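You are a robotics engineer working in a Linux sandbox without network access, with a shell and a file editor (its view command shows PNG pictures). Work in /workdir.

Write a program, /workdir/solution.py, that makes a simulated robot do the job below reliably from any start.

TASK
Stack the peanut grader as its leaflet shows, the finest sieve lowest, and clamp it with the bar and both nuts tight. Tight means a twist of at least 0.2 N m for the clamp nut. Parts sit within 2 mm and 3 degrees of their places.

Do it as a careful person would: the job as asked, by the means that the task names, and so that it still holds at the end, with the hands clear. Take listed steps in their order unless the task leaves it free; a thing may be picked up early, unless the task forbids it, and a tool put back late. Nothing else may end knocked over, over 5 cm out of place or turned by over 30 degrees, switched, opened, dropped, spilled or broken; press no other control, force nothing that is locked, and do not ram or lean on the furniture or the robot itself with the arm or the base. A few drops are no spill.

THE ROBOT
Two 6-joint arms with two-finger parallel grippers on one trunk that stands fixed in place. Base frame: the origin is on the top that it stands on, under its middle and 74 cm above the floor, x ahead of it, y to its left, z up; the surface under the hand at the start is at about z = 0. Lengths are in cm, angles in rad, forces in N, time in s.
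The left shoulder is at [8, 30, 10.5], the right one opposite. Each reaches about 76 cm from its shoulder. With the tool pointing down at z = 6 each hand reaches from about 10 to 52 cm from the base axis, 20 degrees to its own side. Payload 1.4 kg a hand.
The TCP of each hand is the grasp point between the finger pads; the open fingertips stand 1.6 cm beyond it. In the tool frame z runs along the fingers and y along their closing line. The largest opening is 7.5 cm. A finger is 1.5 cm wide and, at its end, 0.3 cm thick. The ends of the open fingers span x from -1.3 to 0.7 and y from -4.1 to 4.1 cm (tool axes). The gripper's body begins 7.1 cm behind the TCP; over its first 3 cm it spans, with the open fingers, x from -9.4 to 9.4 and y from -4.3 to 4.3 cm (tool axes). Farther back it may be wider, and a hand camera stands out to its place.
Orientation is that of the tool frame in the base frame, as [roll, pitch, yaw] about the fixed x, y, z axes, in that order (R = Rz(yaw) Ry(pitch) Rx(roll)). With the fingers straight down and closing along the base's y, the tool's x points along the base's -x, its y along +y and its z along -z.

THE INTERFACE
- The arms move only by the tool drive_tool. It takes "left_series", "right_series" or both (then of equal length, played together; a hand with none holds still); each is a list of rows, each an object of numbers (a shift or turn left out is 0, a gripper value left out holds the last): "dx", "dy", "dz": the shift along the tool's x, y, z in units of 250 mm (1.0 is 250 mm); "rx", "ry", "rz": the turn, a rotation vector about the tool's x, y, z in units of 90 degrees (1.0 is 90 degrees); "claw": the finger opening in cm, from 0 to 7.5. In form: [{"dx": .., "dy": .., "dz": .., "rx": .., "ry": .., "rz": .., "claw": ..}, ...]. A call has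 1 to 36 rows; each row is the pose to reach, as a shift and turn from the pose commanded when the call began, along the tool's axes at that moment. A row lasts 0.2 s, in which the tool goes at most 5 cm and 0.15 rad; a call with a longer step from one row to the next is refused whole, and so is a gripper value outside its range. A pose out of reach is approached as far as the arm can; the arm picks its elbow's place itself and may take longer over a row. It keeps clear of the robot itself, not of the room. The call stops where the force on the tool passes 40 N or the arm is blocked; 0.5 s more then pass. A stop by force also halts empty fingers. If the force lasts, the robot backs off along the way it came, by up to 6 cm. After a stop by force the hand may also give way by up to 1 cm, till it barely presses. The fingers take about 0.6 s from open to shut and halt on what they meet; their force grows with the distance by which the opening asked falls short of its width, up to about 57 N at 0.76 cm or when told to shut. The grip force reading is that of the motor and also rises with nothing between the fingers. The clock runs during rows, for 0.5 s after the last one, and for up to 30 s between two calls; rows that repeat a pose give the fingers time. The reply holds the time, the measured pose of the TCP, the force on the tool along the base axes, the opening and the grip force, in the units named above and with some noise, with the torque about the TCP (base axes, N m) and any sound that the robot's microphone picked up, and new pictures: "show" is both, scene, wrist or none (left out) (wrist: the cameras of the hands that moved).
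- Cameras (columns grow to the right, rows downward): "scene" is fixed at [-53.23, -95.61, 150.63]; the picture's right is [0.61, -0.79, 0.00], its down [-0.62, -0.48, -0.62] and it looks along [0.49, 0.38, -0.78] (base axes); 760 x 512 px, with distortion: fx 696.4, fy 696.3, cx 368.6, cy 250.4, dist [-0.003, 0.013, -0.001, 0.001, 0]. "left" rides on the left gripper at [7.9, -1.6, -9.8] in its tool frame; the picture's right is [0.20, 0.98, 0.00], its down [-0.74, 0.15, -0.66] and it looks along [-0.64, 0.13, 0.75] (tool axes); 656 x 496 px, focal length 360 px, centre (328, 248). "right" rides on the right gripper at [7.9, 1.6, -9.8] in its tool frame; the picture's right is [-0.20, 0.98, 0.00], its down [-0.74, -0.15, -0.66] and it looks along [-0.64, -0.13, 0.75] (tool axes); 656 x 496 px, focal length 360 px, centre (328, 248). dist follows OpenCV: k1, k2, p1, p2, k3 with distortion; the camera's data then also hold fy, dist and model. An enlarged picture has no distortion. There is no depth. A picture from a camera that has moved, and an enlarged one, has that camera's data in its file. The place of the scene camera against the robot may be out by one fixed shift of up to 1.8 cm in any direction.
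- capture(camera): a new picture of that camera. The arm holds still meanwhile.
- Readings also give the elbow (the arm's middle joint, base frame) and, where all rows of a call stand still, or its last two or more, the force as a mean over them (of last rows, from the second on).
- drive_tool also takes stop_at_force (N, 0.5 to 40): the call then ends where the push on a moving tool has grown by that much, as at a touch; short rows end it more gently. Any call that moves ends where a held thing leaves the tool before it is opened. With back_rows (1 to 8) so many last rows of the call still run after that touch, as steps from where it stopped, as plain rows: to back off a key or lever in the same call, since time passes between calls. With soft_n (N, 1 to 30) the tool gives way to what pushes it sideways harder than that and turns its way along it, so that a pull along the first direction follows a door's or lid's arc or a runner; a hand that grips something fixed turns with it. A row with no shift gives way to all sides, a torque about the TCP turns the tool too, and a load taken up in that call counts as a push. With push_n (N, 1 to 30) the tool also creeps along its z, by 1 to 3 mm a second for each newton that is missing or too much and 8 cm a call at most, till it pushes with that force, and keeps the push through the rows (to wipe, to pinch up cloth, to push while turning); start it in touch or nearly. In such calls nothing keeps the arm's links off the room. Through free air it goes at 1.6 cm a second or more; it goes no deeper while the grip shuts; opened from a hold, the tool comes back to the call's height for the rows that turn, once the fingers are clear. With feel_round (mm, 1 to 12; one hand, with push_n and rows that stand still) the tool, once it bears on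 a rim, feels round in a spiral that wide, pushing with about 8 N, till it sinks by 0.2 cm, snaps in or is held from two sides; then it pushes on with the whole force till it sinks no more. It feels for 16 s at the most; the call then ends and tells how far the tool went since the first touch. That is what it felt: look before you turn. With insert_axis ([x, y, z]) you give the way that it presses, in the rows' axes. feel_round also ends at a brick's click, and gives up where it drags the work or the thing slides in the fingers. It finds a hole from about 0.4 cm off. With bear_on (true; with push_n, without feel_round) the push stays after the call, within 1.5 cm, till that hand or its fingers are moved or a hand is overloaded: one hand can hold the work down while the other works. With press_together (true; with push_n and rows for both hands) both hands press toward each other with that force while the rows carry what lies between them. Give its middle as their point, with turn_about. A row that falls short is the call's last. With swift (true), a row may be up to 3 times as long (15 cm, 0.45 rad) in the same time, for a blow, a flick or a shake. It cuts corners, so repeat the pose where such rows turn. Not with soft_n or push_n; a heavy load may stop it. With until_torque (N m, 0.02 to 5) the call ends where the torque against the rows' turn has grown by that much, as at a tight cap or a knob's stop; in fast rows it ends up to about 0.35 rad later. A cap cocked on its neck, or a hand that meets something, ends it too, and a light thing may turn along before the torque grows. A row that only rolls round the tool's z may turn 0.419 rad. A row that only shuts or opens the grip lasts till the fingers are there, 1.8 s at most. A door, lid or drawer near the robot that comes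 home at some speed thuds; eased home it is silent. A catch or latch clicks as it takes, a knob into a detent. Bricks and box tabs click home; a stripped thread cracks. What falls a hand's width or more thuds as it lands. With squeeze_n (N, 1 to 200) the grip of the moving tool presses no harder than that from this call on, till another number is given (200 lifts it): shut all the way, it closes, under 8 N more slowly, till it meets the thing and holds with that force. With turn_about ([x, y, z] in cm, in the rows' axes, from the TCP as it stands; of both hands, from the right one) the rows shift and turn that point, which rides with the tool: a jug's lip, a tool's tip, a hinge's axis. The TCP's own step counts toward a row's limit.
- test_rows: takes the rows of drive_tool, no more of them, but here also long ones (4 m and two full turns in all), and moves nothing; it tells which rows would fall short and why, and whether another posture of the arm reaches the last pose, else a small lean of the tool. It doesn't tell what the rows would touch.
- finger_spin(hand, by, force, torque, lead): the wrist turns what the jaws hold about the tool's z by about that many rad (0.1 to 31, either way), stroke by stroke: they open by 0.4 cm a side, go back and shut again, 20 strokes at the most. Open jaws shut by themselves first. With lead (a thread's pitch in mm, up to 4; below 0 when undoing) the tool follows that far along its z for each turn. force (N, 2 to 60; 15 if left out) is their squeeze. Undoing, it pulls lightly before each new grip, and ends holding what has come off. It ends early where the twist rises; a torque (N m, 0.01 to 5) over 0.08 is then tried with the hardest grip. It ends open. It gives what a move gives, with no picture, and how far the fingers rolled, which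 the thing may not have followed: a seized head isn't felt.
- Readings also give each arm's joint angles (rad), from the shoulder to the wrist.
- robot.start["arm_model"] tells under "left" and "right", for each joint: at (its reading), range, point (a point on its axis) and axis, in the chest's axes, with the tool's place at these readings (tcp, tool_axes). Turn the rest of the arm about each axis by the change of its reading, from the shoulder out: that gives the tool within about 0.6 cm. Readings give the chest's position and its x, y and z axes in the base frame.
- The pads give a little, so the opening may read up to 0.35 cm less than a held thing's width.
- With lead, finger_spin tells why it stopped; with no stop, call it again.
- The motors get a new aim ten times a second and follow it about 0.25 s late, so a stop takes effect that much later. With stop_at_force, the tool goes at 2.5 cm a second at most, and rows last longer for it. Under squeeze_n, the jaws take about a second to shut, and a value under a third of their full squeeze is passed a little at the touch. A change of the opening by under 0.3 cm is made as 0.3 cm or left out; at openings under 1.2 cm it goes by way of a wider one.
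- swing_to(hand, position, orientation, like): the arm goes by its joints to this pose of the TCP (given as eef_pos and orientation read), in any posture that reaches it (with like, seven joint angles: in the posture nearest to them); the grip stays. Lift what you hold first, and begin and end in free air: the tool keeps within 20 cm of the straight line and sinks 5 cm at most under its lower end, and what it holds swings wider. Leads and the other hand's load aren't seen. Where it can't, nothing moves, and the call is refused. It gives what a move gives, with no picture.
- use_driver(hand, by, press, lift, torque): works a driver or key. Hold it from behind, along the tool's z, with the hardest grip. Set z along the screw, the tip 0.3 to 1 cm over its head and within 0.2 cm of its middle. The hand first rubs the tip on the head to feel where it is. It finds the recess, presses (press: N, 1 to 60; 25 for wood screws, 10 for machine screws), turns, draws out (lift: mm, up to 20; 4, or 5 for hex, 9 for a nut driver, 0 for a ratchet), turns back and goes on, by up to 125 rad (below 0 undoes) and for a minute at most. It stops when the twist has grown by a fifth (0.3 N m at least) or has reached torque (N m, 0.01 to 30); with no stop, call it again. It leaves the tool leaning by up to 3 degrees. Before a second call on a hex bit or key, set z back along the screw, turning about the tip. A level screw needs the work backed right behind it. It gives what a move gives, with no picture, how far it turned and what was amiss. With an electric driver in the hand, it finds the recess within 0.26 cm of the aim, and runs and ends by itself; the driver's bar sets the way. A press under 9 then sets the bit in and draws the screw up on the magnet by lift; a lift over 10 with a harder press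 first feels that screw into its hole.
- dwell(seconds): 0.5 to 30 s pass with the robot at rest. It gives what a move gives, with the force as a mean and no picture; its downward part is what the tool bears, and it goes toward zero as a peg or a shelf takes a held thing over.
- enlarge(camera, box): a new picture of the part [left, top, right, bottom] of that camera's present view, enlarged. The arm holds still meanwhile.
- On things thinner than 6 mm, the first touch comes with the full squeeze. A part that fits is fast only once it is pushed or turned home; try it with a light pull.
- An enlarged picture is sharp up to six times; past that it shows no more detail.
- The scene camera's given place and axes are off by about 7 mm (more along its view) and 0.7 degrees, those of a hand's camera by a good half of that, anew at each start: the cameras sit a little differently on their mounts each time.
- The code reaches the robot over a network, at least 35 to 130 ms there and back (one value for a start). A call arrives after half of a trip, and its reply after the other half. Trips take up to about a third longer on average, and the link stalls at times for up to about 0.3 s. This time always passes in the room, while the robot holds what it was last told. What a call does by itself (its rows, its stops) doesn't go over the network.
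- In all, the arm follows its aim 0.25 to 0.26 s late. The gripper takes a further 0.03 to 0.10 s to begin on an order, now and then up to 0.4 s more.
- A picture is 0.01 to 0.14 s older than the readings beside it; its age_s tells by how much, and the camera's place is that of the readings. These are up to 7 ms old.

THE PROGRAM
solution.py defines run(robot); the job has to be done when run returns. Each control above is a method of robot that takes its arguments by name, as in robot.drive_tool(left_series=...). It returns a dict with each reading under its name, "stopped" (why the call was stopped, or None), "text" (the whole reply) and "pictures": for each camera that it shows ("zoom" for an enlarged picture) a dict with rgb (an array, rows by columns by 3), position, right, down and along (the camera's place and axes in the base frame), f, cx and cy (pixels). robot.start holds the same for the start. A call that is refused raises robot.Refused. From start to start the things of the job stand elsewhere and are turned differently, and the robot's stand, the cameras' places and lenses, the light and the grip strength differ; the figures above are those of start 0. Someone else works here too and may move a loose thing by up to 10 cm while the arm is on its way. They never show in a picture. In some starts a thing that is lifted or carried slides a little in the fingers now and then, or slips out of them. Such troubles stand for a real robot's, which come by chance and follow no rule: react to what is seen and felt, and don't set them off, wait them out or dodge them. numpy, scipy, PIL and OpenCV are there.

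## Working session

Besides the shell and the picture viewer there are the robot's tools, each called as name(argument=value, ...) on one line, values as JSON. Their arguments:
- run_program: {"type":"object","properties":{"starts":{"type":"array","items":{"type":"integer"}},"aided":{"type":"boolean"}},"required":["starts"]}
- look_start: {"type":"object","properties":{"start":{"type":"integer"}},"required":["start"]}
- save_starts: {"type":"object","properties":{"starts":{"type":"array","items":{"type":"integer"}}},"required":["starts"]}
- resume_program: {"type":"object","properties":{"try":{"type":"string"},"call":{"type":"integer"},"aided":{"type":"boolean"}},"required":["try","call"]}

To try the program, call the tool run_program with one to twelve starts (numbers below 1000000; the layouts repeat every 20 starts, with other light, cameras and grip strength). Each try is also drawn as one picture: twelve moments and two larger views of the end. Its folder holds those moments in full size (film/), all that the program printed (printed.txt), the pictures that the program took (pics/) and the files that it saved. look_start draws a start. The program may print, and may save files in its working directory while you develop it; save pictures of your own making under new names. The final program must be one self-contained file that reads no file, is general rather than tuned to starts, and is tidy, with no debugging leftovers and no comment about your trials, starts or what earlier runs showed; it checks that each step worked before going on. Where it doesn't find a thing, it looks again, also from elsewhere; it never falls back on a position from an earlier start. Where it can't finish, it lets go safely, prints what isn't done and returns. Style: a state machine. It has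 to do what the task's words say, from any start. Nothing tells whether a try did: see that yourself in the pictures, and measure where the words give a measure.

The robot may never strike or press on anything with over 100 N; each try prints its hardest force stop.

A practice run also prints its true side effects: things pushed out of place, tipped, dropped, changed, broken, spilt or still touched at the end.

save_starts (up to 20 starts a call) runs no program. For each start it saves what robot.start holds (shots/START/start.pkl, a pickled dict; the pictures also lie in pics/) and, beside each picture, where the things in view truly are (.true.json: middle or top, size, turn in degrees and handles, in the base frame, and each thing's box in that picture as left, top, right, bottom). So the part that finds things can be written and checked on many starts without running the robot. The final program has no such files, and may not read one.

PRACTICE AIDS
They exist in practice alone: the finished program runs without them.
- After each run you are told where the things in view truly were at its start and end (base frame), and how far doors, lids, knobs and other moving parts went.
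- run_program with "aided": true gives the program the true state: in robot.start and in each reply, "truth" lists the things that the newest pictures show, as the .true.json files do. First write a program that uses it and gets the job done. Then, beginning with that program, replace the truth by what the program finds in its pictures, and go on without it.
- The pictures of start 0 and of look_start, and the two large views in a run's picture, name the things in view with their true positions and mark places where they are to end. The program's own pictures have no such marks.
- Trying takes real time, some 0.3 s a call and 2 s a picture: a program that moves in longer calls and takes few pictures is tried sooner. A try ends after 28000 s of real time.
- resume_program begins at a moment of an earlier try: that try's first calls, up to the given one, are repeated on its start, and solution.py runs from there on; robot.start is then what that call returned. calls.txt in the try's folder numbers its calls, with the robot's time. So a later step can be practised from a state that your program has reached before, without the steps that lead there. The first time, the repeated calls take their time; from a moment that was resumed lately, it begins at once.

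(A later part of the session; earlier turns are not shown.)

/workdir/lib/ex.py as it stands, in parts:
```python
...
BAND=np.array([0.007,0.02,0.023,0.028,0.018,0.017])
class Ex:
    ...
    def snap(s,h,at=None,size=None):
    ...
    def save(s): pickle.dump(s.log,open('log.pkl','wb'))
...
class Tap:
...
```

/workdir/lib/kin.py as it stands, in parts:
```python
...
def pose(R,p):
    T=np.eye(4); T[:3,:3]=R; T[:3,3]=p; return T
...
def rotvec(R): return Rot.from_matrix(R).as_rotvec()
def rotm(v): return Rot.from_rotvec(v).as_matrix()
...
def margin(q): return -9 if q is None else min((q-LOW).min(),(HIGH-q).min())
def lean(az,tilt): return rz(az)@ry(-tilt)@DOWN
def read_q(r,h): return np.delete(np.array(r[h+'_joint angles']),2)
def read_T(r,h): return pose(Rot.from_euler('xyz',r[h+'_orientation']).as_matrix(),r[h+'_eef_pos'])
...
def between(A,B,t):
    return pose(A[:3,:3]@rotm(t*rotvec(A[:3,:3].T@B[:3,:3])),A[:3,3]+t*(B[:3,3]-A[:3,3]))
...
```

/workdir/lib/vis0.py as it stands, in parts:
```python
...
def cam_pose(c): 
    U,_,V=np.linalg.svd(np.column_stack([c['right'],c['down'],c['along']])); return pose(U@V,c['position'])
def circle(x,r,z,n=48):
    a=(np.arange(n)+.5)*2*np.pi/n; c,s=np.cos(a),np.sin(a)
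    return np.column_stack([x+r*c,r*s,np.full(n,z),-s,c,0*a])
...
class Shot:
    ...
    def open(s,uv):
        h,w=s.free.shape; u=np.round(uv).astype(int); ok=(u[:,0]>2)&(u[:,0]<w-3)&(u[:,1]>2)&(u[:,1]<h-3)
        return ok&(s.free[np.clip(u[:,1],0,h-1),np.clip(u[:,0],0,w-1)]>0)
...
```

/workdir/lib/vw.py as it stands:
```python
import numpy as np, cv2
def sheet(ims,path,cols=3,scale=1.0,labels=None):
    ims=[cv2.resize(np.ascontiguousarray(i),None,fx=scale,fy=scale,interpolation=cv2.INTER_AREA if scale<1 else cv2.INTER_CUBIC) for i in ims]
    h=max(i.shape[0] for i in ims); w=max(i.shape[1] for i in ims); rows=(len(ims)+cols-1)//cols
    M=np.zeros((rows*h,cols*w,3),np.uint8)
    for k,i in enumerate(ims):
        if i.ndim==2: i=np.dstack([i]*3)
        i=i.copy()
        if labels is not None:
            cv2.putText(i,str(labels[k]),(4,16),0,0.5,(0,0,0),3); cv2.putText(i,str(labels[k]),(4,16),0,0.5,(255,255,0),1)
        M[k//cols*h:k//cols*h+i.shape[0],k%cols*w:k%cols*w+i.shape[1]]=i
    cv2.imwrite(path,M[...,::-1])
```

```bash
cd /workdir; cat >> lib/ex.py <<'EOF'
class Arm2:
    def __init__(s,robot,h,dq):
        s.robot,s.h,s.dq=robot,h,np.radians(dq); s.r=robot.start; s.lag=np.array([-BAND,BAND]); s.sync()
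    def sync(s):
        T=read_T(s.r,s.h); s.r=s.robot.swing_to(hand=s.h,position=T[:3,3].tolist(),orientation=Rot.from_matrix(T[:3,:3]).as_euler('xyz').tolist()); s.cmd=T
    @property
    def q(s): return read_q(s.r,s.h)
    @property
    def true(s): return fk(s.h,s.q+s.dq)
    @property
    def T(s): return read_T(s.r,s.h)
    def send(s,Ts,claw=None,**k):
        out=[];A=s.cmd
        for T in Ts:
            n=int(max(1,np.ceil(np.linalg.norm(T[:3,3]-A[:3,3])/4.5),np.ceil(np.linalg.norm(rotvec(A[:3,:3].T@T[:3,:3]))/0.14)))
            out+=[between(A,T,(i+1)/n) for i in range(n)]; A=T
        for i in range(0,len(out),36):
            c=out[i:i+36]
            s.r=s.robot.drive_tool(**{s.h+'_series':[row(inv(s.cmd)@T,**({} if claw is None else {'claw':claw})) for T in c]},**k); s.cmd=c[-1]
            if s.r['stopped'] or 'out of reach' in s.r['text']: s.cmd=s.T; return False
        return True
    def follow(s,Ts,hold=1,**k):
        q0=prev=s.q; push=ik(s.h,s.cmd)-prev; out=[]
        for T in Ts:
            q=ik(s.h,T)-s.dq; d=q-prev; assert margin(q)>0.03,(q,T)
            m=np.abs(d)>0.0015; push=np.where(m,np.where(d>0,s.lag[1],s.lag[0]),0.5*push); prev=np.where(m,q,prev)
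            out.append(fk(s.h,prev+push))
        return s.send(out+out[-1:]*hold,**k)
    def line(s,T,step=2.5,turn=0.09,**k):
        A=s.true; n=int(max(1,np.ceil(np.linalg.norm(T[:3,3]-A[:3,3])/step),np.ceil(np.linalg.norm(rotvec(A[:3,:3].T@T[:3,:3]))/turn)))
        return s.follow([between(A,T,(i+1)/n) for i in range(n)],**k)
    def err(s,T): E=s.true; return E[:3,3]-T[:3,3],np.degrees(rotvec(E[:3,:3]@T[:3,:3].T))
    def settle(s,T,n=5,tol=0.06):
        q=ik(s.h,T)-s.dq
        for i in range(n):
            e=q-s.q; dp,dr=s.err(T)
            if np.linalg.norm(dp)<tol and np.linalg.norm(dr)<0.5: break
            c=ik(s.h,s.cmd)-s.q; lag=np.where(e>0,s.lag[1],s.lag[0])
            c=np.where(np.abs(e)>0.0015,np.where(c/lag>0.7,c+e,0.85*lag+e),0.6*c)
            s.send([fk(s.h,s.q+c)]*2)
        return i,*s.err(T)
    def grip(s,claw,n=1,**k): return s.send([s.cmd]*n,claw=claw,**k)
    def relax(s): s.send([fk(s.h,s.q)])
CAL4={'right':([-0.33,-0.56,0.86,-0.48,-1.09,3.78],[0.02,0.09,0.17,-0.39,0.47,0.68]),'left':([0.01,-0.34,0.75,-0.46,-0.26,1.49],[-0.15,-0.79,-0.58,-0.09,0.18,0.2])}
class Ex2(Ex):
    def __init__(s,robot,cal):
        s.robot=robot; s.A={h:Arm2(robot,h,cal[h][0]) for h in SIDE}; s.log=[]; s.dq={h:s.A[h].dq for h in SIDE}; s.M={}
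        for h in SIDE:
            sg=SIDE[h]; al=np.array([-0.6428,0.133*sg,0.7544]); ri=np.array([0.2026*sg,0.9793,0]); 
            s.M[h]=cam_pose(dict(right=ri,down=np.cross(al,ri),along=al,position=[7.86,-1.63*sg,-9.77]))@pose(rotm(np.radians(cal[h][1][3:])),cal[h][1][:3])
def at(h,p,tilt,az=None):
    if az is None: az=np.degrees(np.arctan2(p[1]-30*SIDE[h],p[0]-6))
    return pose(lean(np.radians(az),np.radians(tilt)),p)
def thing(r,name,near):
    return min([t for t in r['truth'] if name in t['name']],key=lambda t:np.linalg.norm(np.array(t['centre'])-near))
EOF
cat > solution.py <<'EOF'
import sys; sys.path.insert(0,'/workdir/lib')
from ex import *
def run(robot):
    robot=Tap(robot); e=Ex2(robot,CAL4); R='right';L='left'; a=e.A[R]; b=e.A[L]
    AL=35
    def hold(p,az): T=at(R,p,AL,az); return T@pose(np.eye(3),-T[:3,:3].T@(rz(np.radians(az))@[0.55,0,-1.25]))
    b.line(at(L,[26,16,20],35)); b.line(at(L,[28,4,21],45,-51))
    n=np.array([46.2,-16.4,1.9])
    a.line(hold([42,-24,12],15),claw=4.5); a.line(hold(n+[0,0,3],19)); print(a.settle(hold(n+[0,0,3],19))); e.snap(R)
    a.line(hold(n,19),step=0.8); print(a.settle(hold(n,19))); e.snap(R,n,7)
    a.grip(0,squeeze_n=25); print(a.r['right_opening'],a.r['right_grasp_force']); e.snap(R,n,7)
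    a.line(hold(n+[-3,0,6],19)); a.line(hold([36,-17,23.5],37)); 
    top=np.array([37,-7,21.5]); az0=80
    T=hold(top+[0,0,1.3],az0); a.line(hold([37,-8,24],az0)); a.line(T); print(a.settle(T)); r=e.snap(R,top+[0,0,.5],6); e.snap(L,top,7); t=thing(r,'nut',top); print(t)
    off=np.array(t['centre'])-(top+[0,0,1.3]); print('off',off)
    for dz in (0.9,0.6,0.4,0.2,0.0):
        T=hold(top-off+[0,0,dz],az0); a.line(T); print(dz,a.err(T),a.r['right_wrist_force']); r=e.snap(R,top+[0,0,.5],6); t=thing(r,'nut',top); print(t['centre'],t['yaw'],t['tilt'])
    e.snap(L,top,7)
    for az in range(az0-15,-20,-15):
        T=hold(top-off+[0,0,0.0],az); a.follow([hold(top-off,az+k) for k in (10,5,0)]); r=robot.capture(camera='right'); t=thing(r,'nut',top)
        print(az,a.err(T),a.r['right_wrist_force'],a.r['right_wrist_torque'],t['centre'],t['yaw'],t['tilt'])
    e.snap(R,top+[0,0,.5],6); e.snap(L,top,7)
    a.relax(); a.grip(4.2); r=e.snap(R,top+[0,0,.5],6); e.snap(L,top,7); print(thing(r,'nut',top))
    e.save()
EOF
```

```text
(no output)
```

run_program(starts=[4], aided=true)

```text
start 4: the program ran to its end; ended at 58 s after 61 calls; force stops 0; side effects: none; picture: runs/009_start4/film.png
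truly, at the start (base frame, cm): grader stand middle [37.0, 0.0, 11.4], turned -90.0 degrees; catch pan middle [20.8, -17.5, 2.9], turned 94.0 degrees; blue sieve middle [51.4, 30.0, 2.9], turned -151.0 degrees; green sieve middle [49.5, -29.6, 2.9], turned -153.0 degrees; yellow sieve middle [21.8, 16.5, 2.9], turned 165.0 degrees; red sieve middle [36.0, 28.2, 2.9], turned -167.0 degrees; grader lid middle [26.7, -35.6, 2.6], turned 82.0 degrees; clamp bar middle [19.8, -4.2, 1.8], turned -43.0 degrees; clamp nut middle [21.9, 30.2, 1.9], turned 135.0 degrees; clamp nut middle [46.2, -16.4, 1.9], turned 38.0 degrees; peanut grader board middle [37.0, 0.0, 0.6], turned -90.0 degrees; peanut grader leaflet middle [64.2, 0.0, 13.3], turned -90.0 degrees
truly, at the end (base frame, cm): grader stand middle [37.0, 0.0, 11.4], turned -90.0 degrees; catch pan middle [20.8, -17.5, 2.9], turned 94.0 degrees; blue sieve middle [51.4, 30.0, 2.9], turned -151.0 degrees; green sieve middle [49.5, -29.6, 2.9], turned -153.0 degrees; yellow sieve middle [21.8, 16.5, 2.9], turned 165.0 degrees; red sieve middle [36.0, 28.2, 2.9], turned -167.0 degrees; grader lid middle [26.7, -35.6, 2.6], turned 82.0 degrees; clamp bar middle [19.8, -4.2, 1.8], turned -43.0 degrees; clamp nut middle [21.9, 30.2, 1.9], turned 135.0 degrees; clamp nut middle [37.0, -7.0, 21.8], turned 5.0 degrees; peanut grader board middle [37.0, 0.0, 0.6], turned -90.0 degrees; peanut grader leaflet middle [64.2, 0.0, 13.3], turned -90.0 degrees; new year tray board middle [56.0, -15.3, 62.6], turned -90.0 degrees
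(4, array([ 0.02, -0.05,  0.05]), array([ 0.02, -0.05, -0.14]))
(4, array([-0.12, -0.1 , -0.04]), array([-0.09,  0.28, -0.14]))
2.6 20.9
(4, array([-0.02, -0.05, -0.12]), array([-0.17,  0.19,  0.03]))
{'name': 'clamp nut', 'centre': [36.9, -7.4, 22.6], 'size': [2.8, 2.8, 1.4], 'yaw': 95.0, 'tilt': 0, 'foot_top_z': [21.9, 23.3]}
off [-0.1 -0.4 -0.2]
0.9 (array([ 0.1 , -0.21,  0.1 ]), array([-0.02, -0.3 , -0.07])) [-5.0, -3.9, -5.6]
[37.2, -7.2, 22.5] 95.0 1
0.6 (array([ 0.12, -0.13,  0.03]), array([ 0.17, -0.26, -0.43])) [7.8, 1.1, 7.4]
[37.2, -7.1, 22.2] 95.0 1
0.4 (array([ 0.13, -0.1 ,  0.11]), array([ 0.11, -0.06, -0.25])) [0.3, -1.4, 6.4]
[37.2, -7.1, 22.2] 95.0 1
0.2 (array([ 0.08, -0.13,  0.42]), array([ 0.35, -0.57, -0.15])) [6.0, 2.2, 8.1]
[37.2, -7.1, 22.2] 95.0 1
0.0 (array([ 0.12, -0.1 ,  0.56]), array([ 0.39, -0.55, -0.25])) [0.1, -2.5, 9.2]
[37.2, -7.1, 22.2] 95.0 1
65 (array([ 0.13, -0.22,  0.54]), array([ 0.5 , -0.7 , -0.22])) [5.4, 1.4, 8.2] [0.0, 0.17, 0.11] [37.2, -7.2, 22.2] 80.0 1
50 (array([-0.04, -0.1 ,  0.22]), array([-0.06, -0.51,  0.39])) [4.6, 0.7, 6.3] [-0.09, -0.01, 0.13] [37.0, -7.0, 21.9] 66.0 0
35 (array([ 0.04, -0.16,  0.16]), array([-0.17, -0.28,  0.46])) [1.3, -0.9, 1.0] [-0.04, -0.06, 0.14] [37.0, -7.0, 21.9] 51.0 0
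20 (array([ 0.  , -0.12,  0.18]), array([-0.12, -0.41,  0.53])) [-4.7, -6.2, -5.6] [0.07, -0.1, 0.14] [37.0, -7.0, 21.8] 35.0 0
5 (array([ 0.03, -0.2 ,  0.21]), array([-0.31, -0.16,  0.33])) [-2.4, -5.8, -5.1] [0.02, 0.04, 0.13] [37.0, -7.0, 21.8] 20.0 0
-10 (array([ 0.02, -0.17,  0.21]), array([-0.2 , -0.08,  0.36])) [-3.9, -6.5, -5.6] [-0.04, 0.03, 0.12] [37.0, -7.0, 21.8] 6.0 0
{'name': 'clamp nut', 'centre': [37.0, -7.0, 21.8], 'size': [2.8, 2.8, 1.4], 'yaw': 5.0, 'tilt': 0, 'foot_top_z': [21.1, 22.5]}
```

```bash
cd /workdir/lib; head -12 ../runs/009_start4/printed.txt | cut -c1-250; cat > show.py <<'EOF'
import pickle,sys; from vw import *
L=pickle.load(open(f'/workdir/runs/{sys.argv[1]}/log.pkl','rb'))
g=lambda i:(255*(L[i]['pic']['rgb'][::-1,::-1]/255.)**0.7).astype(np.uint8)
k=eval(sys.argv[2]) if len(sys.argv)>2 else list(range(len(L)))
c=int(sys.argv[3]) if len(sys.argv)>3 else 4
sheet([g(i) for i in k],'/workdir/view/a.png',c,min(1,2.2/c),k)
EOF
python3 show.py 009_start4 "[1,2,3,4,6,7,9,10,11,12,13,14]"
```

```text
(4, array([ 0.02, -0.05,  0.05]), array([ 0.02, -0.05, -0.14]))
(4, array([-0.12, -0.1 , -0.04]), array([-0.09,  0.28, -0.14]))
2.6 20.9
(4, array([-0.02, -0.05, -0.12]), array([-0.17,  0.19,  0.03]))
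{'name': 'clamp nut', 'centre': [36.9, -7.4, 22.6], 'size': [2.8, 2.8, 1.4], 'yaw': 95.0, 'tilt': 0, 'foot_top_z': [21.9, 23.3]}
off [-0.1 -0.4 -0.2]
0.9 (array([ 0.1 , -0.21,  0.1 ]), array([-0.02, -0.3 , -0.07])) [-5.0, -3.9, -5.6]
[37.2, -7.2, 22.5] 95.0 1
0.6 (array([ 0.12, -0.13,  0.03]), array([ 0.17, -0.26, -0.43])) [7.8, 1.1, 7.4]
[37.2, -7.1, 22.2] 95.0 1
0.4 (array([ 0.13, -0.1 ,  0.11]), array([ 0.11, -0.06, -0.25])) [0.3, -1.4, 6.4]
[37.2, -7.1, 22.2] 95.0 1
```

View /workdir/view/a.png

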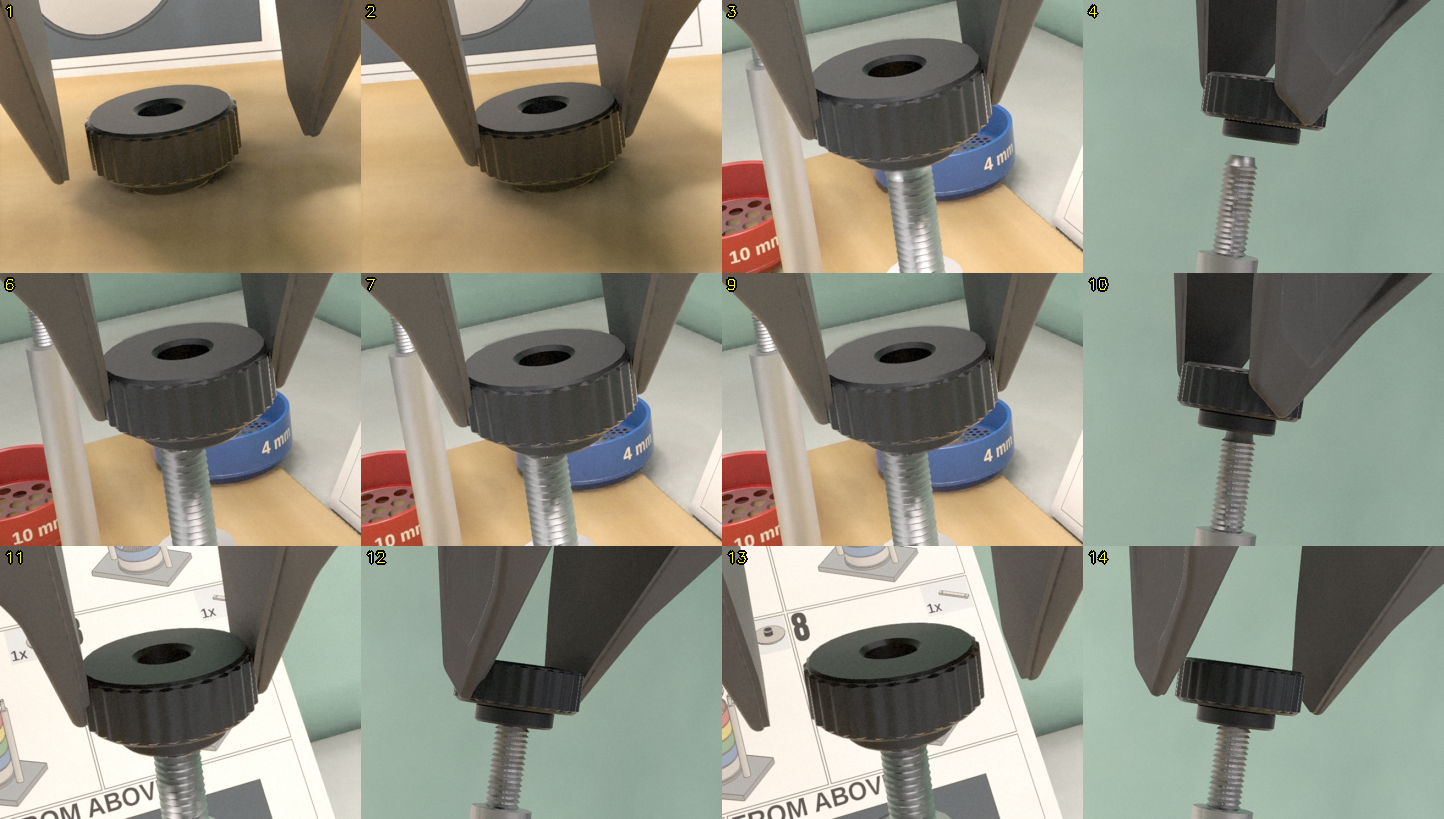

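```bash
cd /workdir; tail -3 runs/009_start4/calls.txt; cat > solution.py <<'EOF'
import sys; sys.path.insert(0,'/workdir/lib')
from ex import *
def run(robot):
    robot=Tap(robot); e=Ex2(robot,CAL4); R='right';L='left'; a=e.A[R]; b=e.A[L]
    AL=35
    def hold(p,az): T=at(R,p,AL,az); return T@pose(np.eye(3),-T[:3,:3].T@(rz(np.radians(az))@[0.55,0,-1.25]))
    top=np.array([37,-7,21.5]); z=21.8
    robot.capture(camera='right')
    for k in range(34):
        c=np.array([37,-7,z+0.15])
        a.follow([hold(c,az) for az in np.linspace(-8,85,14)],claw=4.2); e0=a.err(hold(c,85))[0]
        a.grip(0,squeeze_n=20); op=a.r['right_opening']
        a.follow([hold(c,az) for az in np.linspace(78,-15,15)]); t=thing(a.r,'nut',top); z=t['centre'][2]
        print(k,e0,op,a.err(hold(c,-15))[0],a.r['right_wrist_force'],a.r['right_wrist_torque'],t['centre'],t['yaw'],t['tilt'],thing(a.r,'stand',top)['yaw'])
        a.relax(); a.grip(4.2)
        if k%8==7: e.snap(R,top+[0,0,-.5],6); e.snap(L,top,7)
    e.snap(R,top+[0,0,-.5],6); e.snap(L,top,7)
    e.save()
EOF
```

```text
59 57.4 s drive_tool
60 57.5 s enlarge
61 57.7 s enlarge
```

resume_program(try="009_start4", call=59, aided=true)

```text
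start 4: the program ran to its end; ended at 458 s after 183 calls; force stops 0; side effects: none; picture: runs/010_start4/film.png
truly, at the start (base frame, cm): grader stand middle [37.0, 0.0, 11.4], turned -90.0 degrees; catch pan middle [20.8, -17.5, 2.9], turned 94.0 degrees; blue sieve middle [51.4, 30.0, 2.9], turned -151.0 degrees; green sieve middle [49.5, -29.6, 2.9], turned -153.0 degrees; yellow sieve middle [21.8, 16.5, 2.9], turned 165.0 degrees; red sieve middle [36.0, 28.2, 2.9], turned -167.0 degrees; grader lid middle [26.7, -35.6, 2.6], turned 82.0 degrees; clamp bar middle [19.8, -4.2, 1.8], turned -43.0 degrees; clamp nut middle [21.9, 30.2, 1.9], turned 135.0 degrees; clamp nut middle [46.2, -16.4, 1.9], turned 38.0 degrees; peanut grader board middle [37.0, 0.0, 0.6], turned -90.0 degrees; peanut grader leaflet middle [64.2, 0.0, 13.3], turned -90.0 degrees
truly, at the end (base frame, cm): grader stand middle [37.0, 0.0, 11.4], turned -90.0 degrees; catch pan middle [20.8, -17.5, 2.9], turned 94.0 degrees; blue sieve middle [51.4, 30.0, 2.9], turned -151.0 degrees; green sieve middle [49.5, -29.6, 2.9], turned -153.0 degrees; yellow sieve middle [21.8, 16.5, 2.9], turned 165.0 degrees; red sieve middle [36.0, 28.2, 2.9], turned -167.0 degrees; grader lid middle [26.7, -35.6, 2.6], turned 82.0 degrees; clamp bar middle [19.6, -4.2, 1.7], turned -44.0 degrees; clamp nut middle [21.9, 30.2, 1.9], turned 134.0 degrees; clamp nut middle [37.0, -7.0, 21.1], turned 74.0 degrees; peanut grader board middle [37.0, 0.0, 0.6], turned -90.0 degrees; peanut grader leaflet middle [64.2, 0.0, 13.3], turned -90.0 degrees
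1] [37.0, -7.0, 21.4] 178.0 0 -90.0
13 [-0.15  0.02 -0.05] 2.67 [-0.06  0.16  0.05] [-3.6, -6.6, -0.5] [0.03, 0.0, 0.14] [37.0, -7.0, 21.4] 81.0 0 -90.0
14 [-0.12  0.06  0.01] 2.67 [-0.16  0.23 -0.01] [-4.2, -6.5, -0.5] [0.03, 0.02, 0.16] [37.0, -7.0, 21.3] -19.0 0 -90.0
15 [-0.    0.   -0.02] 2.6 [-0.11  0.21  0.13] [-3.4, -7.3, -0.7] [-0.08, 0.06, 0.1] [37.0, -7.0, 21.3] -118.0 0 -90.0
16 [-0.13  0.09  0.03] 2.67 [-0.04  0.15 -0.03] [-4.6, -7.0, -2.8] [0.08, -0.03, 0.11] [37.0, -7.0, 21.3] 149.0 0 -90.0
17 [-0.18  0.16 -0.01] 2.67 [-0.01  0.18  0.  ] [-3.4, -7.9, -1.5] [0.01, -0.05, 0.15] [37.0, -7.0, 21.2] 50.0 0 -90.0
18 [-0.   -0.01 -0.06] 2.67 [-0.11  0.18  0.  ] [-3.5, -6.8, -2.4] [0.0, 0.02, 0.14] [37.0, -7.0, 21.2] -50.0 0 -90.0
19 [-0.12  0.1   0.01] 2.6 [-0.09  0.25  0.03] [-3.9, -6.7, -0.5] [-0.02, 0.05, 0.16] [37.0, -7.0, 21.2] -149.0 0 -90.0
20 [-0.26  0.06 -0.  ] 2.67 [-0.14  0.23 -0.04] [-3.5, -6.0, -6.4] [0.11, -0.02, 0.09] [37.0, -7.0, 21.1] 115.0 0 -90.0
21 [-0.16 -0.01  0.05] 2.67 [-0.04  0.18  0.03] [-3.8, -7.3, -1.4] [0.07, 0.01, 0.23] [37.0, -7.0, 21.1] 75.0 0 -90.0
22 [-0.07  0.11 -0.02] 2.64 [-0.    0.19 -0.04] [-3.5, -7.4, -1.5] [0.11, -0.04, 0.26] [37.0, -7.0, 21.1] 75.0 0 -90.0
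23 [-0.01  0.08  0.11] 2.64 [-0.08  0.2   0.04] [-1.4, -5.3, -0.2] [0.03, 0.0, 0.22] [37.0, -7.0, 21.1] 75.0 0 -90.0
24 [-0.11 -0.03  0.07] 2.64 [-0.06  0.2   0.11] [-2.7, -6.7, -1.3] [0.08, 0.04, 0.22] [37.0, -7.0, 21.1] 75.0 0 -90.0
25 [-0.13  0.09 -0.01] 2.64 [0.07 0.15 0.02] [-3.0, -7.1, -6.3] [0.07, 0.03, 0.24] [37.0, -7.0, 21.1] 75.0 0 -90.0
26 [-0.08  0.02  0.06] 2.64 [-0.05  0.16  0.1 ] [-3.0, -5.5, -7.1] [0.01, 0.0, 0.22] [37.0, -7.0, 21.1] 75.0 0 -90.0
27 [-0.02  0.15  0.04] 2.64 [0.04 0.16 0.11] [-3.8, -6.8, 0.0] [0.07, -0.05, 0.26] [37.0, -7.0, 21.1] 75.0 0 -90.0
28 [-0.11 -0.02  0.01] 2.64 [0.03 0.15 0.13] [-2.4, -7.1, -1.1] [0.04, 0.0, 0.23] [37.0, -7.0, 21.1] 75.0 0 -90.0
29 [-0.05  0.04  0.1 ] 2.64 [0.03 0.18 0.09] [-3.5, -6.8, -0.3] [0.02, 0.01, 0.24] [37.0, -7.0, 21.1] 75.0 0 -90.0
30 [-0.06  0.03  0.04] 2.64 [0.02 0.19 0.09] [-4.0, -7.6, 0.2] [0.1, -0.02, 0.24] [37.0, -7.0, 21.1] 75.0 0 -90.0
31 [-0.05  0.03  0.03] 2.64 [0.02 0.13 0.13] [-3.1, -7.0, -1.2] [0.06, 0.05, 0.21] [37.0, -7.0, 21.1] 74.0 0 -90.0
32 [-0.15  0.08  0.08] 2.64 [-0.06  0.18  0.05] [-3.1, -6.4, -3.5] [0.04, 0.03, 0.26] [37.0, -7.0, 21.1] 74.0 0 -90.0
33 [-0.17  0.03  0.06] 2.64 [-0.02  0.14  0.12] [-2.8, -5.4, 0.2] [0.02, 0.01, 0.25] [37.0, -7.0, 21.1] 74.0 0 -90.0
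```

```bash
cd /workdir/lib; head -14 ../runs/010_start4/printed.txt | cut -c1-250; python3 show.py 010_start4 "[0,1,4,5,8,9]" 3
```

```text
0 [-0.01  0.01 -0.11] 2.64 [-0.09  0.2   0.02] [-5.6, -6.7, 0.4] [-0.01, 0.04, 0.18] [37.0, -7.0, 21.8] -90.0 0 -90.0
1 [-0.02  0.08 -0.12] 2.67 [-0.03  0.21  0.09] [-2.4, -4.8, -4.9] [0.05, 0.03, 0.14] [37.0, -7.0, 21.8] 172.0 0 -90.0
2 [-0.06  0.04 -0.06] 2.67 [-0.12  0.21 -0.02] [-3.7, -6.0, -0.9] [-0.01, 0.04, 0.13] [37.0, -7.0, 21.7] 72.0 0 -90.0
3 [-0.13  0.09 -0.05] 2.64 [-0.12  0.2  -0.03] [-3.2, -6.7, -1.0] [-0.05, 0.07, 0.13] [37.0, -7.0, 21.7] -28.0 0 -90.0
4 [-0.06  0.05 -0.13] 2.67 [-0.06  0.22  0.04] [-4.5, -6.1, -2.5] [0.0, 0.04, 0.12] [37.0, -7.0, 21.7] -121.0 0 -90.0
5 [-0.05  0.09 -0.19] 2.67 [-0.03  0.19 -0.03] [-4.2, -6.8, -4.2] [0.04, -0.01, 0.13] [37.0, -7.0, 21.6] 142.0 0 -90.0
6 [-0.03  0.07  0.03] 2.67 [-0.01  0.16  0.03] [-3.3, -6.8, -1.6] [0.01, 0.03, 0.11] [37.0, -7.0, 21.6] 42.0 0 -90.0
7 [-0.04 -0.05  0.04] 2.6 [-0.18  0.23  0.01] [-4.4, -7.3, -1.7] [-0.04, 0.05, 0.15] [37.0, -7.0, 21.6] -57.0 0 -90.0
8 [-0.11  0.07 -0.11] 2.67 [-0.07  0.21 -0.04] [-3.0, -6.9, -3.9] [0.01, 0.03, 0.14] [37.0, -7.0, 21.5] -151.0 0 -90.0
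9 [-0.11  0.01 -0.14] 2.67 [-0.16  0.21 -0.08] [-4.3, -7.4, -3.1] [0.02, 0.02, 0.13] [37.0, -7.0, 21.5] 111.0 0 -90.0
10 [-0.03  0.05 -0.03] 2.67 [-0.13  0.21 -0.02] [-4.4, -6.7, -0.6] [-0.01, 0.07, 0.15] [37.0, -7.0, 21.5] 11.0 0 -90.0
11 [-0.09  0.1  -0.14] 2.64 [-0.06  0.24 -0.12] [-3.4, -7.3, -1.2] [-0.07, 0.06, 0.13] [37.0, -7.0, 21.4] -89.0 0 -90.0
12 [-0.09  0.03 -0.08] 2.67 [0.   0.17 0.06] [-2.8, -4.0, 0.1] [0.01, 0.04, 0.1] [37.0, -7.0, 21.4] 178.0 0 -90.0
13 [-0.15  0.02 -0.05] 2.67 [-0.06  0.16  0.05] [-3.6, -6.6, -0.5] [0.03, 0.0, 0.14] [37.0, -7.0, 21.4] 81.0 0 -90.0
```

View /workdir/view/a.png

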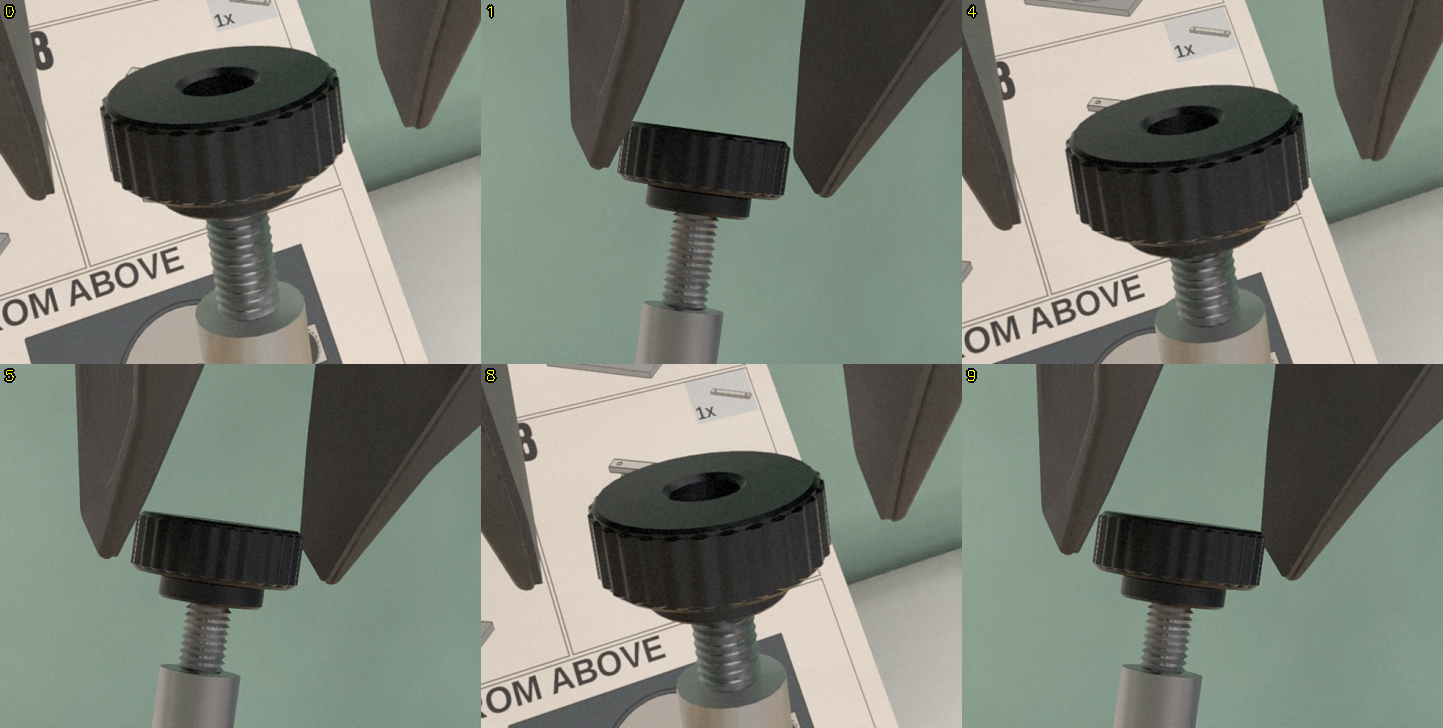

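```bash
cd /workdir; sed -n 160,165p runs/010_start4/calls.txt; grep -n enlarge runs/010_start4/calls.txt | tail -12; cat > solution.py <<'EOF'
import sys; sys.path.insert(0,'/workdir/lib')
from ex import *
def run(robot):
    robot=Tap(robot); e=Ex2(robot,CAL4); R='right';L='left'; a=e.A[R]; b=e.A[L]
    AL=35
    def hold(p,az,u=0.55): T=at(R,p,AL,az); return T@pose(np.eye(3),-T[:3,:3].T@(rz(np.radians(az))@[u,0,-1.25]))
    top=np.array([37,-7,21.5]); z=21.1
    robot.capture(camera='right')
    for sq,dz in [(0,0.15),(20,0.15),(35,0.15),(200,0.15),(200,0.15),(200,-0.15),(200,-0.6),(0,0.15)]:
        c=np.array([37,-7,z+dz])
        a.follow([hold(c,az) for az in np.linspace(-8,85,14)],claw=4.2)
        if sq: a.grip(0,squeeze_n=sq)
        o=[]; y=[]
        for az in range(65,-16,-20):
            a.follow([hold(c,az+k) for k in (15,10,5,0)],hold=3); t=thing(a.r,'nut',top)
            o.append((a.r['right_wrist_torque'][2],round((ik(R,a.cmd)-a.q)[5]*1000))); y.append(t['yaw'])
        print(sq,dz,a.r['right_opening'],a.r['right_grasp_force'],o,y,thing(a.r,'stand',top)['yaw'])
        a.relax(); a.grip(4.2); print('   after',thing(a.r,'nut',top)['yaw'],a.r.get('right_mean force'))
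    e.save()
EOF
```

```text
160 279.6 s drive_tool
161 280.6 s drive_tool
162 284.3 s drive_tool
163 286.1 s drive_tool
164 290.2 s drive_tool
165 291.2 s drive_tool
56:56 55.3 s enlarge
57:57 55.4 s enlarge
103:103 152.8 s enlarge
104:104 152.9 s enlarge
145:145 245.7 s enlarge
146:146 245.8 s enlarge
187:187 339.8 s enlarge
188:188 340.0 s enlarge
229:229 433.3 s enlarge
230:230 433.7 s enlarge
241:241 457.6 s enlarge
242:242 457.8 s enlarge
```

resume_program(try="010_start4", call=188, aided=true)

```text
start 4: the program ran to its end; ended at 477 s after 73 calls; force stops 0; side effects: none; picture: runs/011_start4/film.png
truly, at the start (base frame, cm): grader stand middle [37.0, 0.0, 11.4], turned -90.0 degrees; catch pan middle [20.8, -17.5, 2.9], turned 94.0 degrees; blue sieve middle [51.4, 30.0, 2.9], turned -151.0 degrees; green sieve middle [49.5, -29.6, 2.9], turned -153.0 degrees; yellow sieve middle [21.8, 16.5, 2.9], turned 165.0 degrees; red sieve middle [36.0, 28.2, 2.9], turned -167.0 degrees; grader lid middle [26.7, -35.6, 2.6], turned 82.0 degrees; clamp bar middle [19.8, -4.2, 1.8], turned -43.0 degrees; clamp nut middle [21.9, 30.2, 1.9], turned 135.0 degrees; clamp nut middle [46.2, -16.4, 1.9], turned 38.0 degrees; peanut grader board middle [37.0, 0.0, 0.6], turned -90.0 degrees; peanut grader leaflet middle [64.2, 0.0, 13.3], turned -90.0 degrees
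truly, at the end (base frame, cm): grader stand middle [37.0, 0.0, 11.4], turned -90.0 degrees; catch pan middle [20.8, -17.5, 2.9], turned 94.0 degrees; blue sieve middle [51.4, 30.0, 2.9], turned -151.0 degrees; green sieve middle [49.5, -29.6, 2.9], turned -153.0 degrees; yellow sieve middle [21.8, 16.5, 2.9], turned 165.0 degrees; red sieve middle [36.0, 28.2, 2.9], turned -167.0 degrees; grader lid middle [26.7, -35.6, 2.6], turned 82.0 degrees; clamp bar middle [19.6, -4.2, 1.7], turned -44.0 degrees; clamp nut middle [21.9, 30.2, 1.9], turned 134.0 degrees; clamp nut middle [37.0, -7.0, 21.1], turned 67.0 degrees; peanut grader board middle [37.0, 0.0, 0.6], turned -90.0 degrees; peanut grader leaflet middle [64.2, 0.0, 13.3], turned -90.0 degrees
0 0.15 4.19 0.0 [(0.17, 17), (0.1, 14), (0.11, 18), (0.09, 17), (0.08, 18)] [75.0, 75.0, 75.0, 75.0, 75.0] -90.0
   after 75.0 [0.74, 0.9, 1.28]
20 0.15 2.67 18.7 [(0.1, 19), (0.28, 28), (0.33, 39), (0.16, 21), (0.23, 25)] [75.0, 75.0, 75.0, 75.0, 75.0] -90.0
   after 75.0 [-2.23, -3.42, -3.85]
35 0.15 2.6 32.8 [(0.3, 36), (0.53, 52), (0.22, 27), (0.29, 35), (0.45, 44)] [67.0, 67.0, 67.0, 67.0, 67.0] -90.0
   after 67.0 [-0.08, -0.27, -0.13]
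200 0.15 2.57 56.9 [(0.49, 52), (0.77, 73), (0.23, 25), (0.5, 55), (0.74, 73)] [67.0, 67.0, 67.0, 67.0, 67.0] -90.0
   after 67.0 [-0.97, -1.71, -1.88]
200 0.15 2.57 56.6 [(0.47, 52), (0.76, 77), (0.2, 27), (0.48, 50), (0.69, 75)] [67.0, 67.0, 67.0, 67.0, 67.0] -90.0
   after 67.0 [0.27, -0.48, -0.02]
200 -0.15 2.6 57.0 [(0.46, 49), (0.76, 77), (0.21, 31), (0.48, 52), (0.74, 73)] [67.0, 67.0, 67.0, 67.0, 67.0] -90.0
   after 67.0 [-0.77, -0.8, -1.08]
200 -0.6 2.6 57.0 [(0.48, 52), (0.74, 73), (0.34, 36), (0.47, 54), (0.8, 73)] [67.0, 67.0, 67.0, 67.0, 67.0] -90.0
   after 67.0 [-0.94, -1.31, -1.7]
0 0.15 4.19 0.1 [(0.11, 19), (0.12, 19), (0.14, 18), (0.09, 21), (0.09, 19)] [67.0, 67.0, 67.0, 67.0, 67.0] -90.0
   after 67.0 [0.98, 1.6, 1.09]
```

```bash
cd /workdir; cat > solution.py <<'EOF'
import sys; sys.path.insert(0,'/workdir/lib')
from ex import *
def run(robot):
    robot=Tap(robot); e=Ex2(robot,CAL4); R='right';L='left'; a=e.A[R]; b=e.A[L]
    rng=np.random.default_rng(0); D=[]
    T=at(R,[42,-33,17],35); a.line(T); q0=ik(R,T)
    for i in range(120):
        q=a.q; c=BAND*rng.uniform(0.6,1.6,6)*np.where(rng.random(6)<0.5+(q0-q)*8,1,-1); n=1+i%3
        a.send([fk(R,q+c)]*n); D.append((n,c,a.q-q,a.q,ik(R,a.T)))
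    pickle.dump(D,open('steps.pkl','wb'))
    for h,x in ((R,a),(L,b)):
        x.line(at(h,[33,24*SIDE[h],12],5))
        for op in (7.5,5,2.7,0):
            x.grip(op,n=2); e.snap(h)
        x.grip(7.5)
    e.save()
EOF
```

```text
(no output)
```

run_program(starts=[4,5,26])

```text
start 4: the program ran to its end; ended at 151 s after 143 calls; force stops 0; side effects: none; picture: runs/012_start4/film.png
truly, at the start (base frame, cm): grader stand middle [37.0, 0.0, 11.4], turned -90.0 degrees; catch pan middle [20.8, -17.5, 2.9], turned 94.0 degrees; blue sieve middle [51.4, 30.0, 2.9], turned -151.0 degrees; green sieve middle [49.5, -29.6, 2.9], turned -153.0 degrees; yellow sieve middle [21.8, 16.5, 2.9], turned 165.0 degrees; red sieve middle [36.0, 28.2, 2.9], turned -167.0 degrees; grader lid middle [26.7, -35.6, 2.6], turned 82.0 degrees; clamp bar middle [19.8, -4.2, 1.8], turned -43.0 degrees; clamp nut middle [21.9, 30.2, 1.9], turned 135.0 degrees; clamp nut middle [46.2, -16.4, 1.9], turned 38.0 degrees; peanut grader board middle [37.0, 0.0, 0.6], turned -90.0 degrees; peanut grader leaflet middle [64.2, 0.0, 13.3], turned -90.0 degrees
truly, at the end (base frame, cm): grader stand middle [37.0, 0.0, 11.4], turned -90.0 degrees; catch pan middle [20.8, -17.5, 2.9], turned 94.0 degrees; blue sieve middle [51.4, 30.0, 2.9], turned -151.0 degrees; green sieve middle [49.5, -29.6, 2.9], turned -153.0 degrees; yellow sieve middle [21.8, 16.5, 2.9], turned 165.0 degrees; red sieve middle [36.0, 28.2, 2.9], turned -167.0 degrees; grader lid middle [26.7, -35.6, 2.6], turned 82.0 degrees; clamp bar middle [19.8, -4.2, 1.8], turned -43.0 degrees; clamp nut middle [21.9, 30.2, 1.9], turned 135.0 degrees; clamp nut middle [46.2, -16.4, 1.9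], turned 38.0 degrees; peanut grader board middle [37.0, 0.0, 0.6], turned -90.0 degrees; peanut grader leaflet middle [64.2, 0.0, 13.3], turned -90.0 degrees

start 5: the program ran to its end; ended at 138 s after 143 calls; force stops 0; side effects: none; picture: runs/012_start5/film.png
truly, at the start (base frame, cm): grader stand middle [42.2, 2.8, 11.4], turned -81.0 degrees; catch pan middle [22.9, -20.3, 2.9], turned 19.0 degrees; blue sieve middle [40.7, 30.0, 2.9], turned 161.0 degrees; green sieve middle [46.6, -31.8, 2.9], turned 175.0 degrees; yellow sieve middle [21.3, 18.4, 2.9], turned 89.0 degrees; red sieve middle [24.9, 31.9, 2.9], turned -100.0 degrees; grader lid middle [30.5, -38.0, 2.6], turned 29.0 degrees; clamp bar middle [21.7, -5.9, 1.8], turned -137.0 degrees; clamp nut middle [46.3, 15.9, 1.9], turned -179.0 degrees; clamp nut middle [37.9, -21.9, 1.9], turned 152.0 degrees; peanut grader board middle [33.4, -1.7, 0.6], turned -86.0 degrees; peanut grader leaflet middle [64.2, 0.0, 13.3], turned -90.0 degrees
truly, at the end (base frame, cm): grader stand middle [42.2, 2.8, 11.4], turned -81.0 degrees; catch pan middle [22.9, -20.3, 2.9], turned 19.0 degrees; blue sieve middle [40.7, 30.0, 2.9], turned 161.0 degrees; green sieve middle [46.6, -31.8, 2.9], turned 175.0 degrees; yellow sieve middle [21.3, 18.4, 2.9], turned 89.0 degrees; red sieve middle [24.9, 31.9, 2.9], turned -100.0 degrees; grader lid middle [30.5, -38.0, 2.6], turned 29.0 degrees; clamp nut middle [46.3, 15.9, 1.9], turned -179.0 degrees; clamp nut middle [37.9, -21.9, 1.9], turned 152.0 degrees; peanut grader board middle [33.4, -1.7, 0.6], turned -86.0 degrees; peanut grader leaflet middle [64.2, 0.0, 13.3], turned -90.0 degrees

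start 26: the program ran to its end; ended at 134 s after 143 calls; force stops 0; side effects: none; picture: runs/012_start26/film.png
truly, at the start (base frame, cm): grader stand middle [44.4, 0.1, 11.4], turned -96.0 degrees; catch pan middle [28.5, -17.0, 2.9], turned -90.0 degrees; blue sieve middle [52.2, 35.7, 2.7], turned 166.0 degrees; green sieve middle [45.0, -26.3, 2.9], turned -74.0 degrees; yellow sieve middle [30.9, 7.7, 2.9], turned 90.0 degrees; red sieve middle [25.7, 33.8, 2.9], turned -157.0 degrees; grader lid middle [27.9, -37.8, 2.6], turned -116.0 degrees; clamp bar middle [13.7, 4.8, 0.6], turned -110.0 degrees; clamp nut middle [40.4, 14.1, 1.9], turned 169.0 degrees; clamp nut middle [31.2, -27.6, 1.9], turned 156.0 degrees; peanut grader board middle [37.0, 0.0, 0.6], turned -90.0 degrees; peanut grader leaflet middle [64.7, -1.4, 13.3], turned -90.0 degrees
truly, at the end (base frame, cm): grader stand middle [44.4, 0.1, 11.4], turned -96.0 degrees; catch pan middle [28.5, -17.0, 2.9], turned -90.0 degrees; blue sieve middle [52.2, 35.7, 2.7], turned 166.0 degrees; green sieve middle [45.0, -26.3, 2.9], turned -74.0 degrees; yellow sieve middle [30.9, 7.7, 2.9], turned 90.0 degrees; red sieve middle [25.7, 33.8, 2.9], turned -157.0 degrees; grader lid middle [27.9, -37.8, 2.6], turned -116.0 degrees; clamp bar middle [13.7, 4.8, 0.6], turned -110.0 degrees; clamp nut middle [40.4, 14.1, 1.9], turned 169.0 degrees; clamp nut middle [31.2, -27.6, 1.9], turned 156.0 degrees; peanut grader board middle [37.0, 0.0, 0.6], turned -90.0 degrees; peanut grader leaflet middle [64.7, -1.4, 13.3], turned -90.0 degrees
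```

```bash
cd /workdir/lib; python3 -c "
import pickle,numpy as np,cv2
from vw import *
ims=[]
for r in ('4','5','26'):
    D=pickle.load(open(f'../runs/012_start{r}/steps.pkl','rb'))
    print(r,np.std([d[3]-d[4] for d in D],0)*1000)
    for j in range(6):
        im=np.full((260,260,3),255,np.uint8); cv2.line(im,(130,0),(130,260),(200,)*3); cv2.line(im,(0,130),(260,130),(200,)*3)
        for k in range(-40,41,10): cv2.line(im,(130+k*26//10,127),(130+k*26//10,133),(0,0,0)); cv2.line(im,(127,130+k*5),(133,130+k*5),(0,0,0))
        for n,c,m,_,_ in D: cv2.circle(im,(int(130+c[j]*2600),int(130-m[j]*5000)),2,[(255,0,0),(0,160,0),(0,0,255)][n-1],-1)
        ims.append(im)
sheet(ims,'../view/a.png',6)
print(sorted(set(d[3][1] for d in D))[:25])
"
```

```text
4 [0.80764553 0.95359879 1.10480611 1.01056143 1.09923755 0.75858343]
5 [0.74463636 0.92799381 1.14549685 1.10520547 1.01835935 0.87162154]
26 [0.75525345 0.90538327 1.02333324 1.07839392 1.10621566 0.90708898]
[np.float64(-0.051), np.float64(-0.049), np.float64(-0.047), np.float64(-0.045), np.float64(-0.044), np.float64(-0.042), np.float64(-0.04), np.float64(-0.038), np.float64(-0.037), np.float64(-0.035), np.float64(-0.033), np.float64(-0.031), np.float64(-0.03), np.float64(-0.028), np.float64(-0.026), np.float64(-0.024), np.float64(-0.023), np.float64(-0.021), np.float64(-0.019), np.float64(-0.017), np.float64(-0.016), np.float64(-0.014), np.float64(-0.012), np.float64(-0.009), np.float64(-0.007)]
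```

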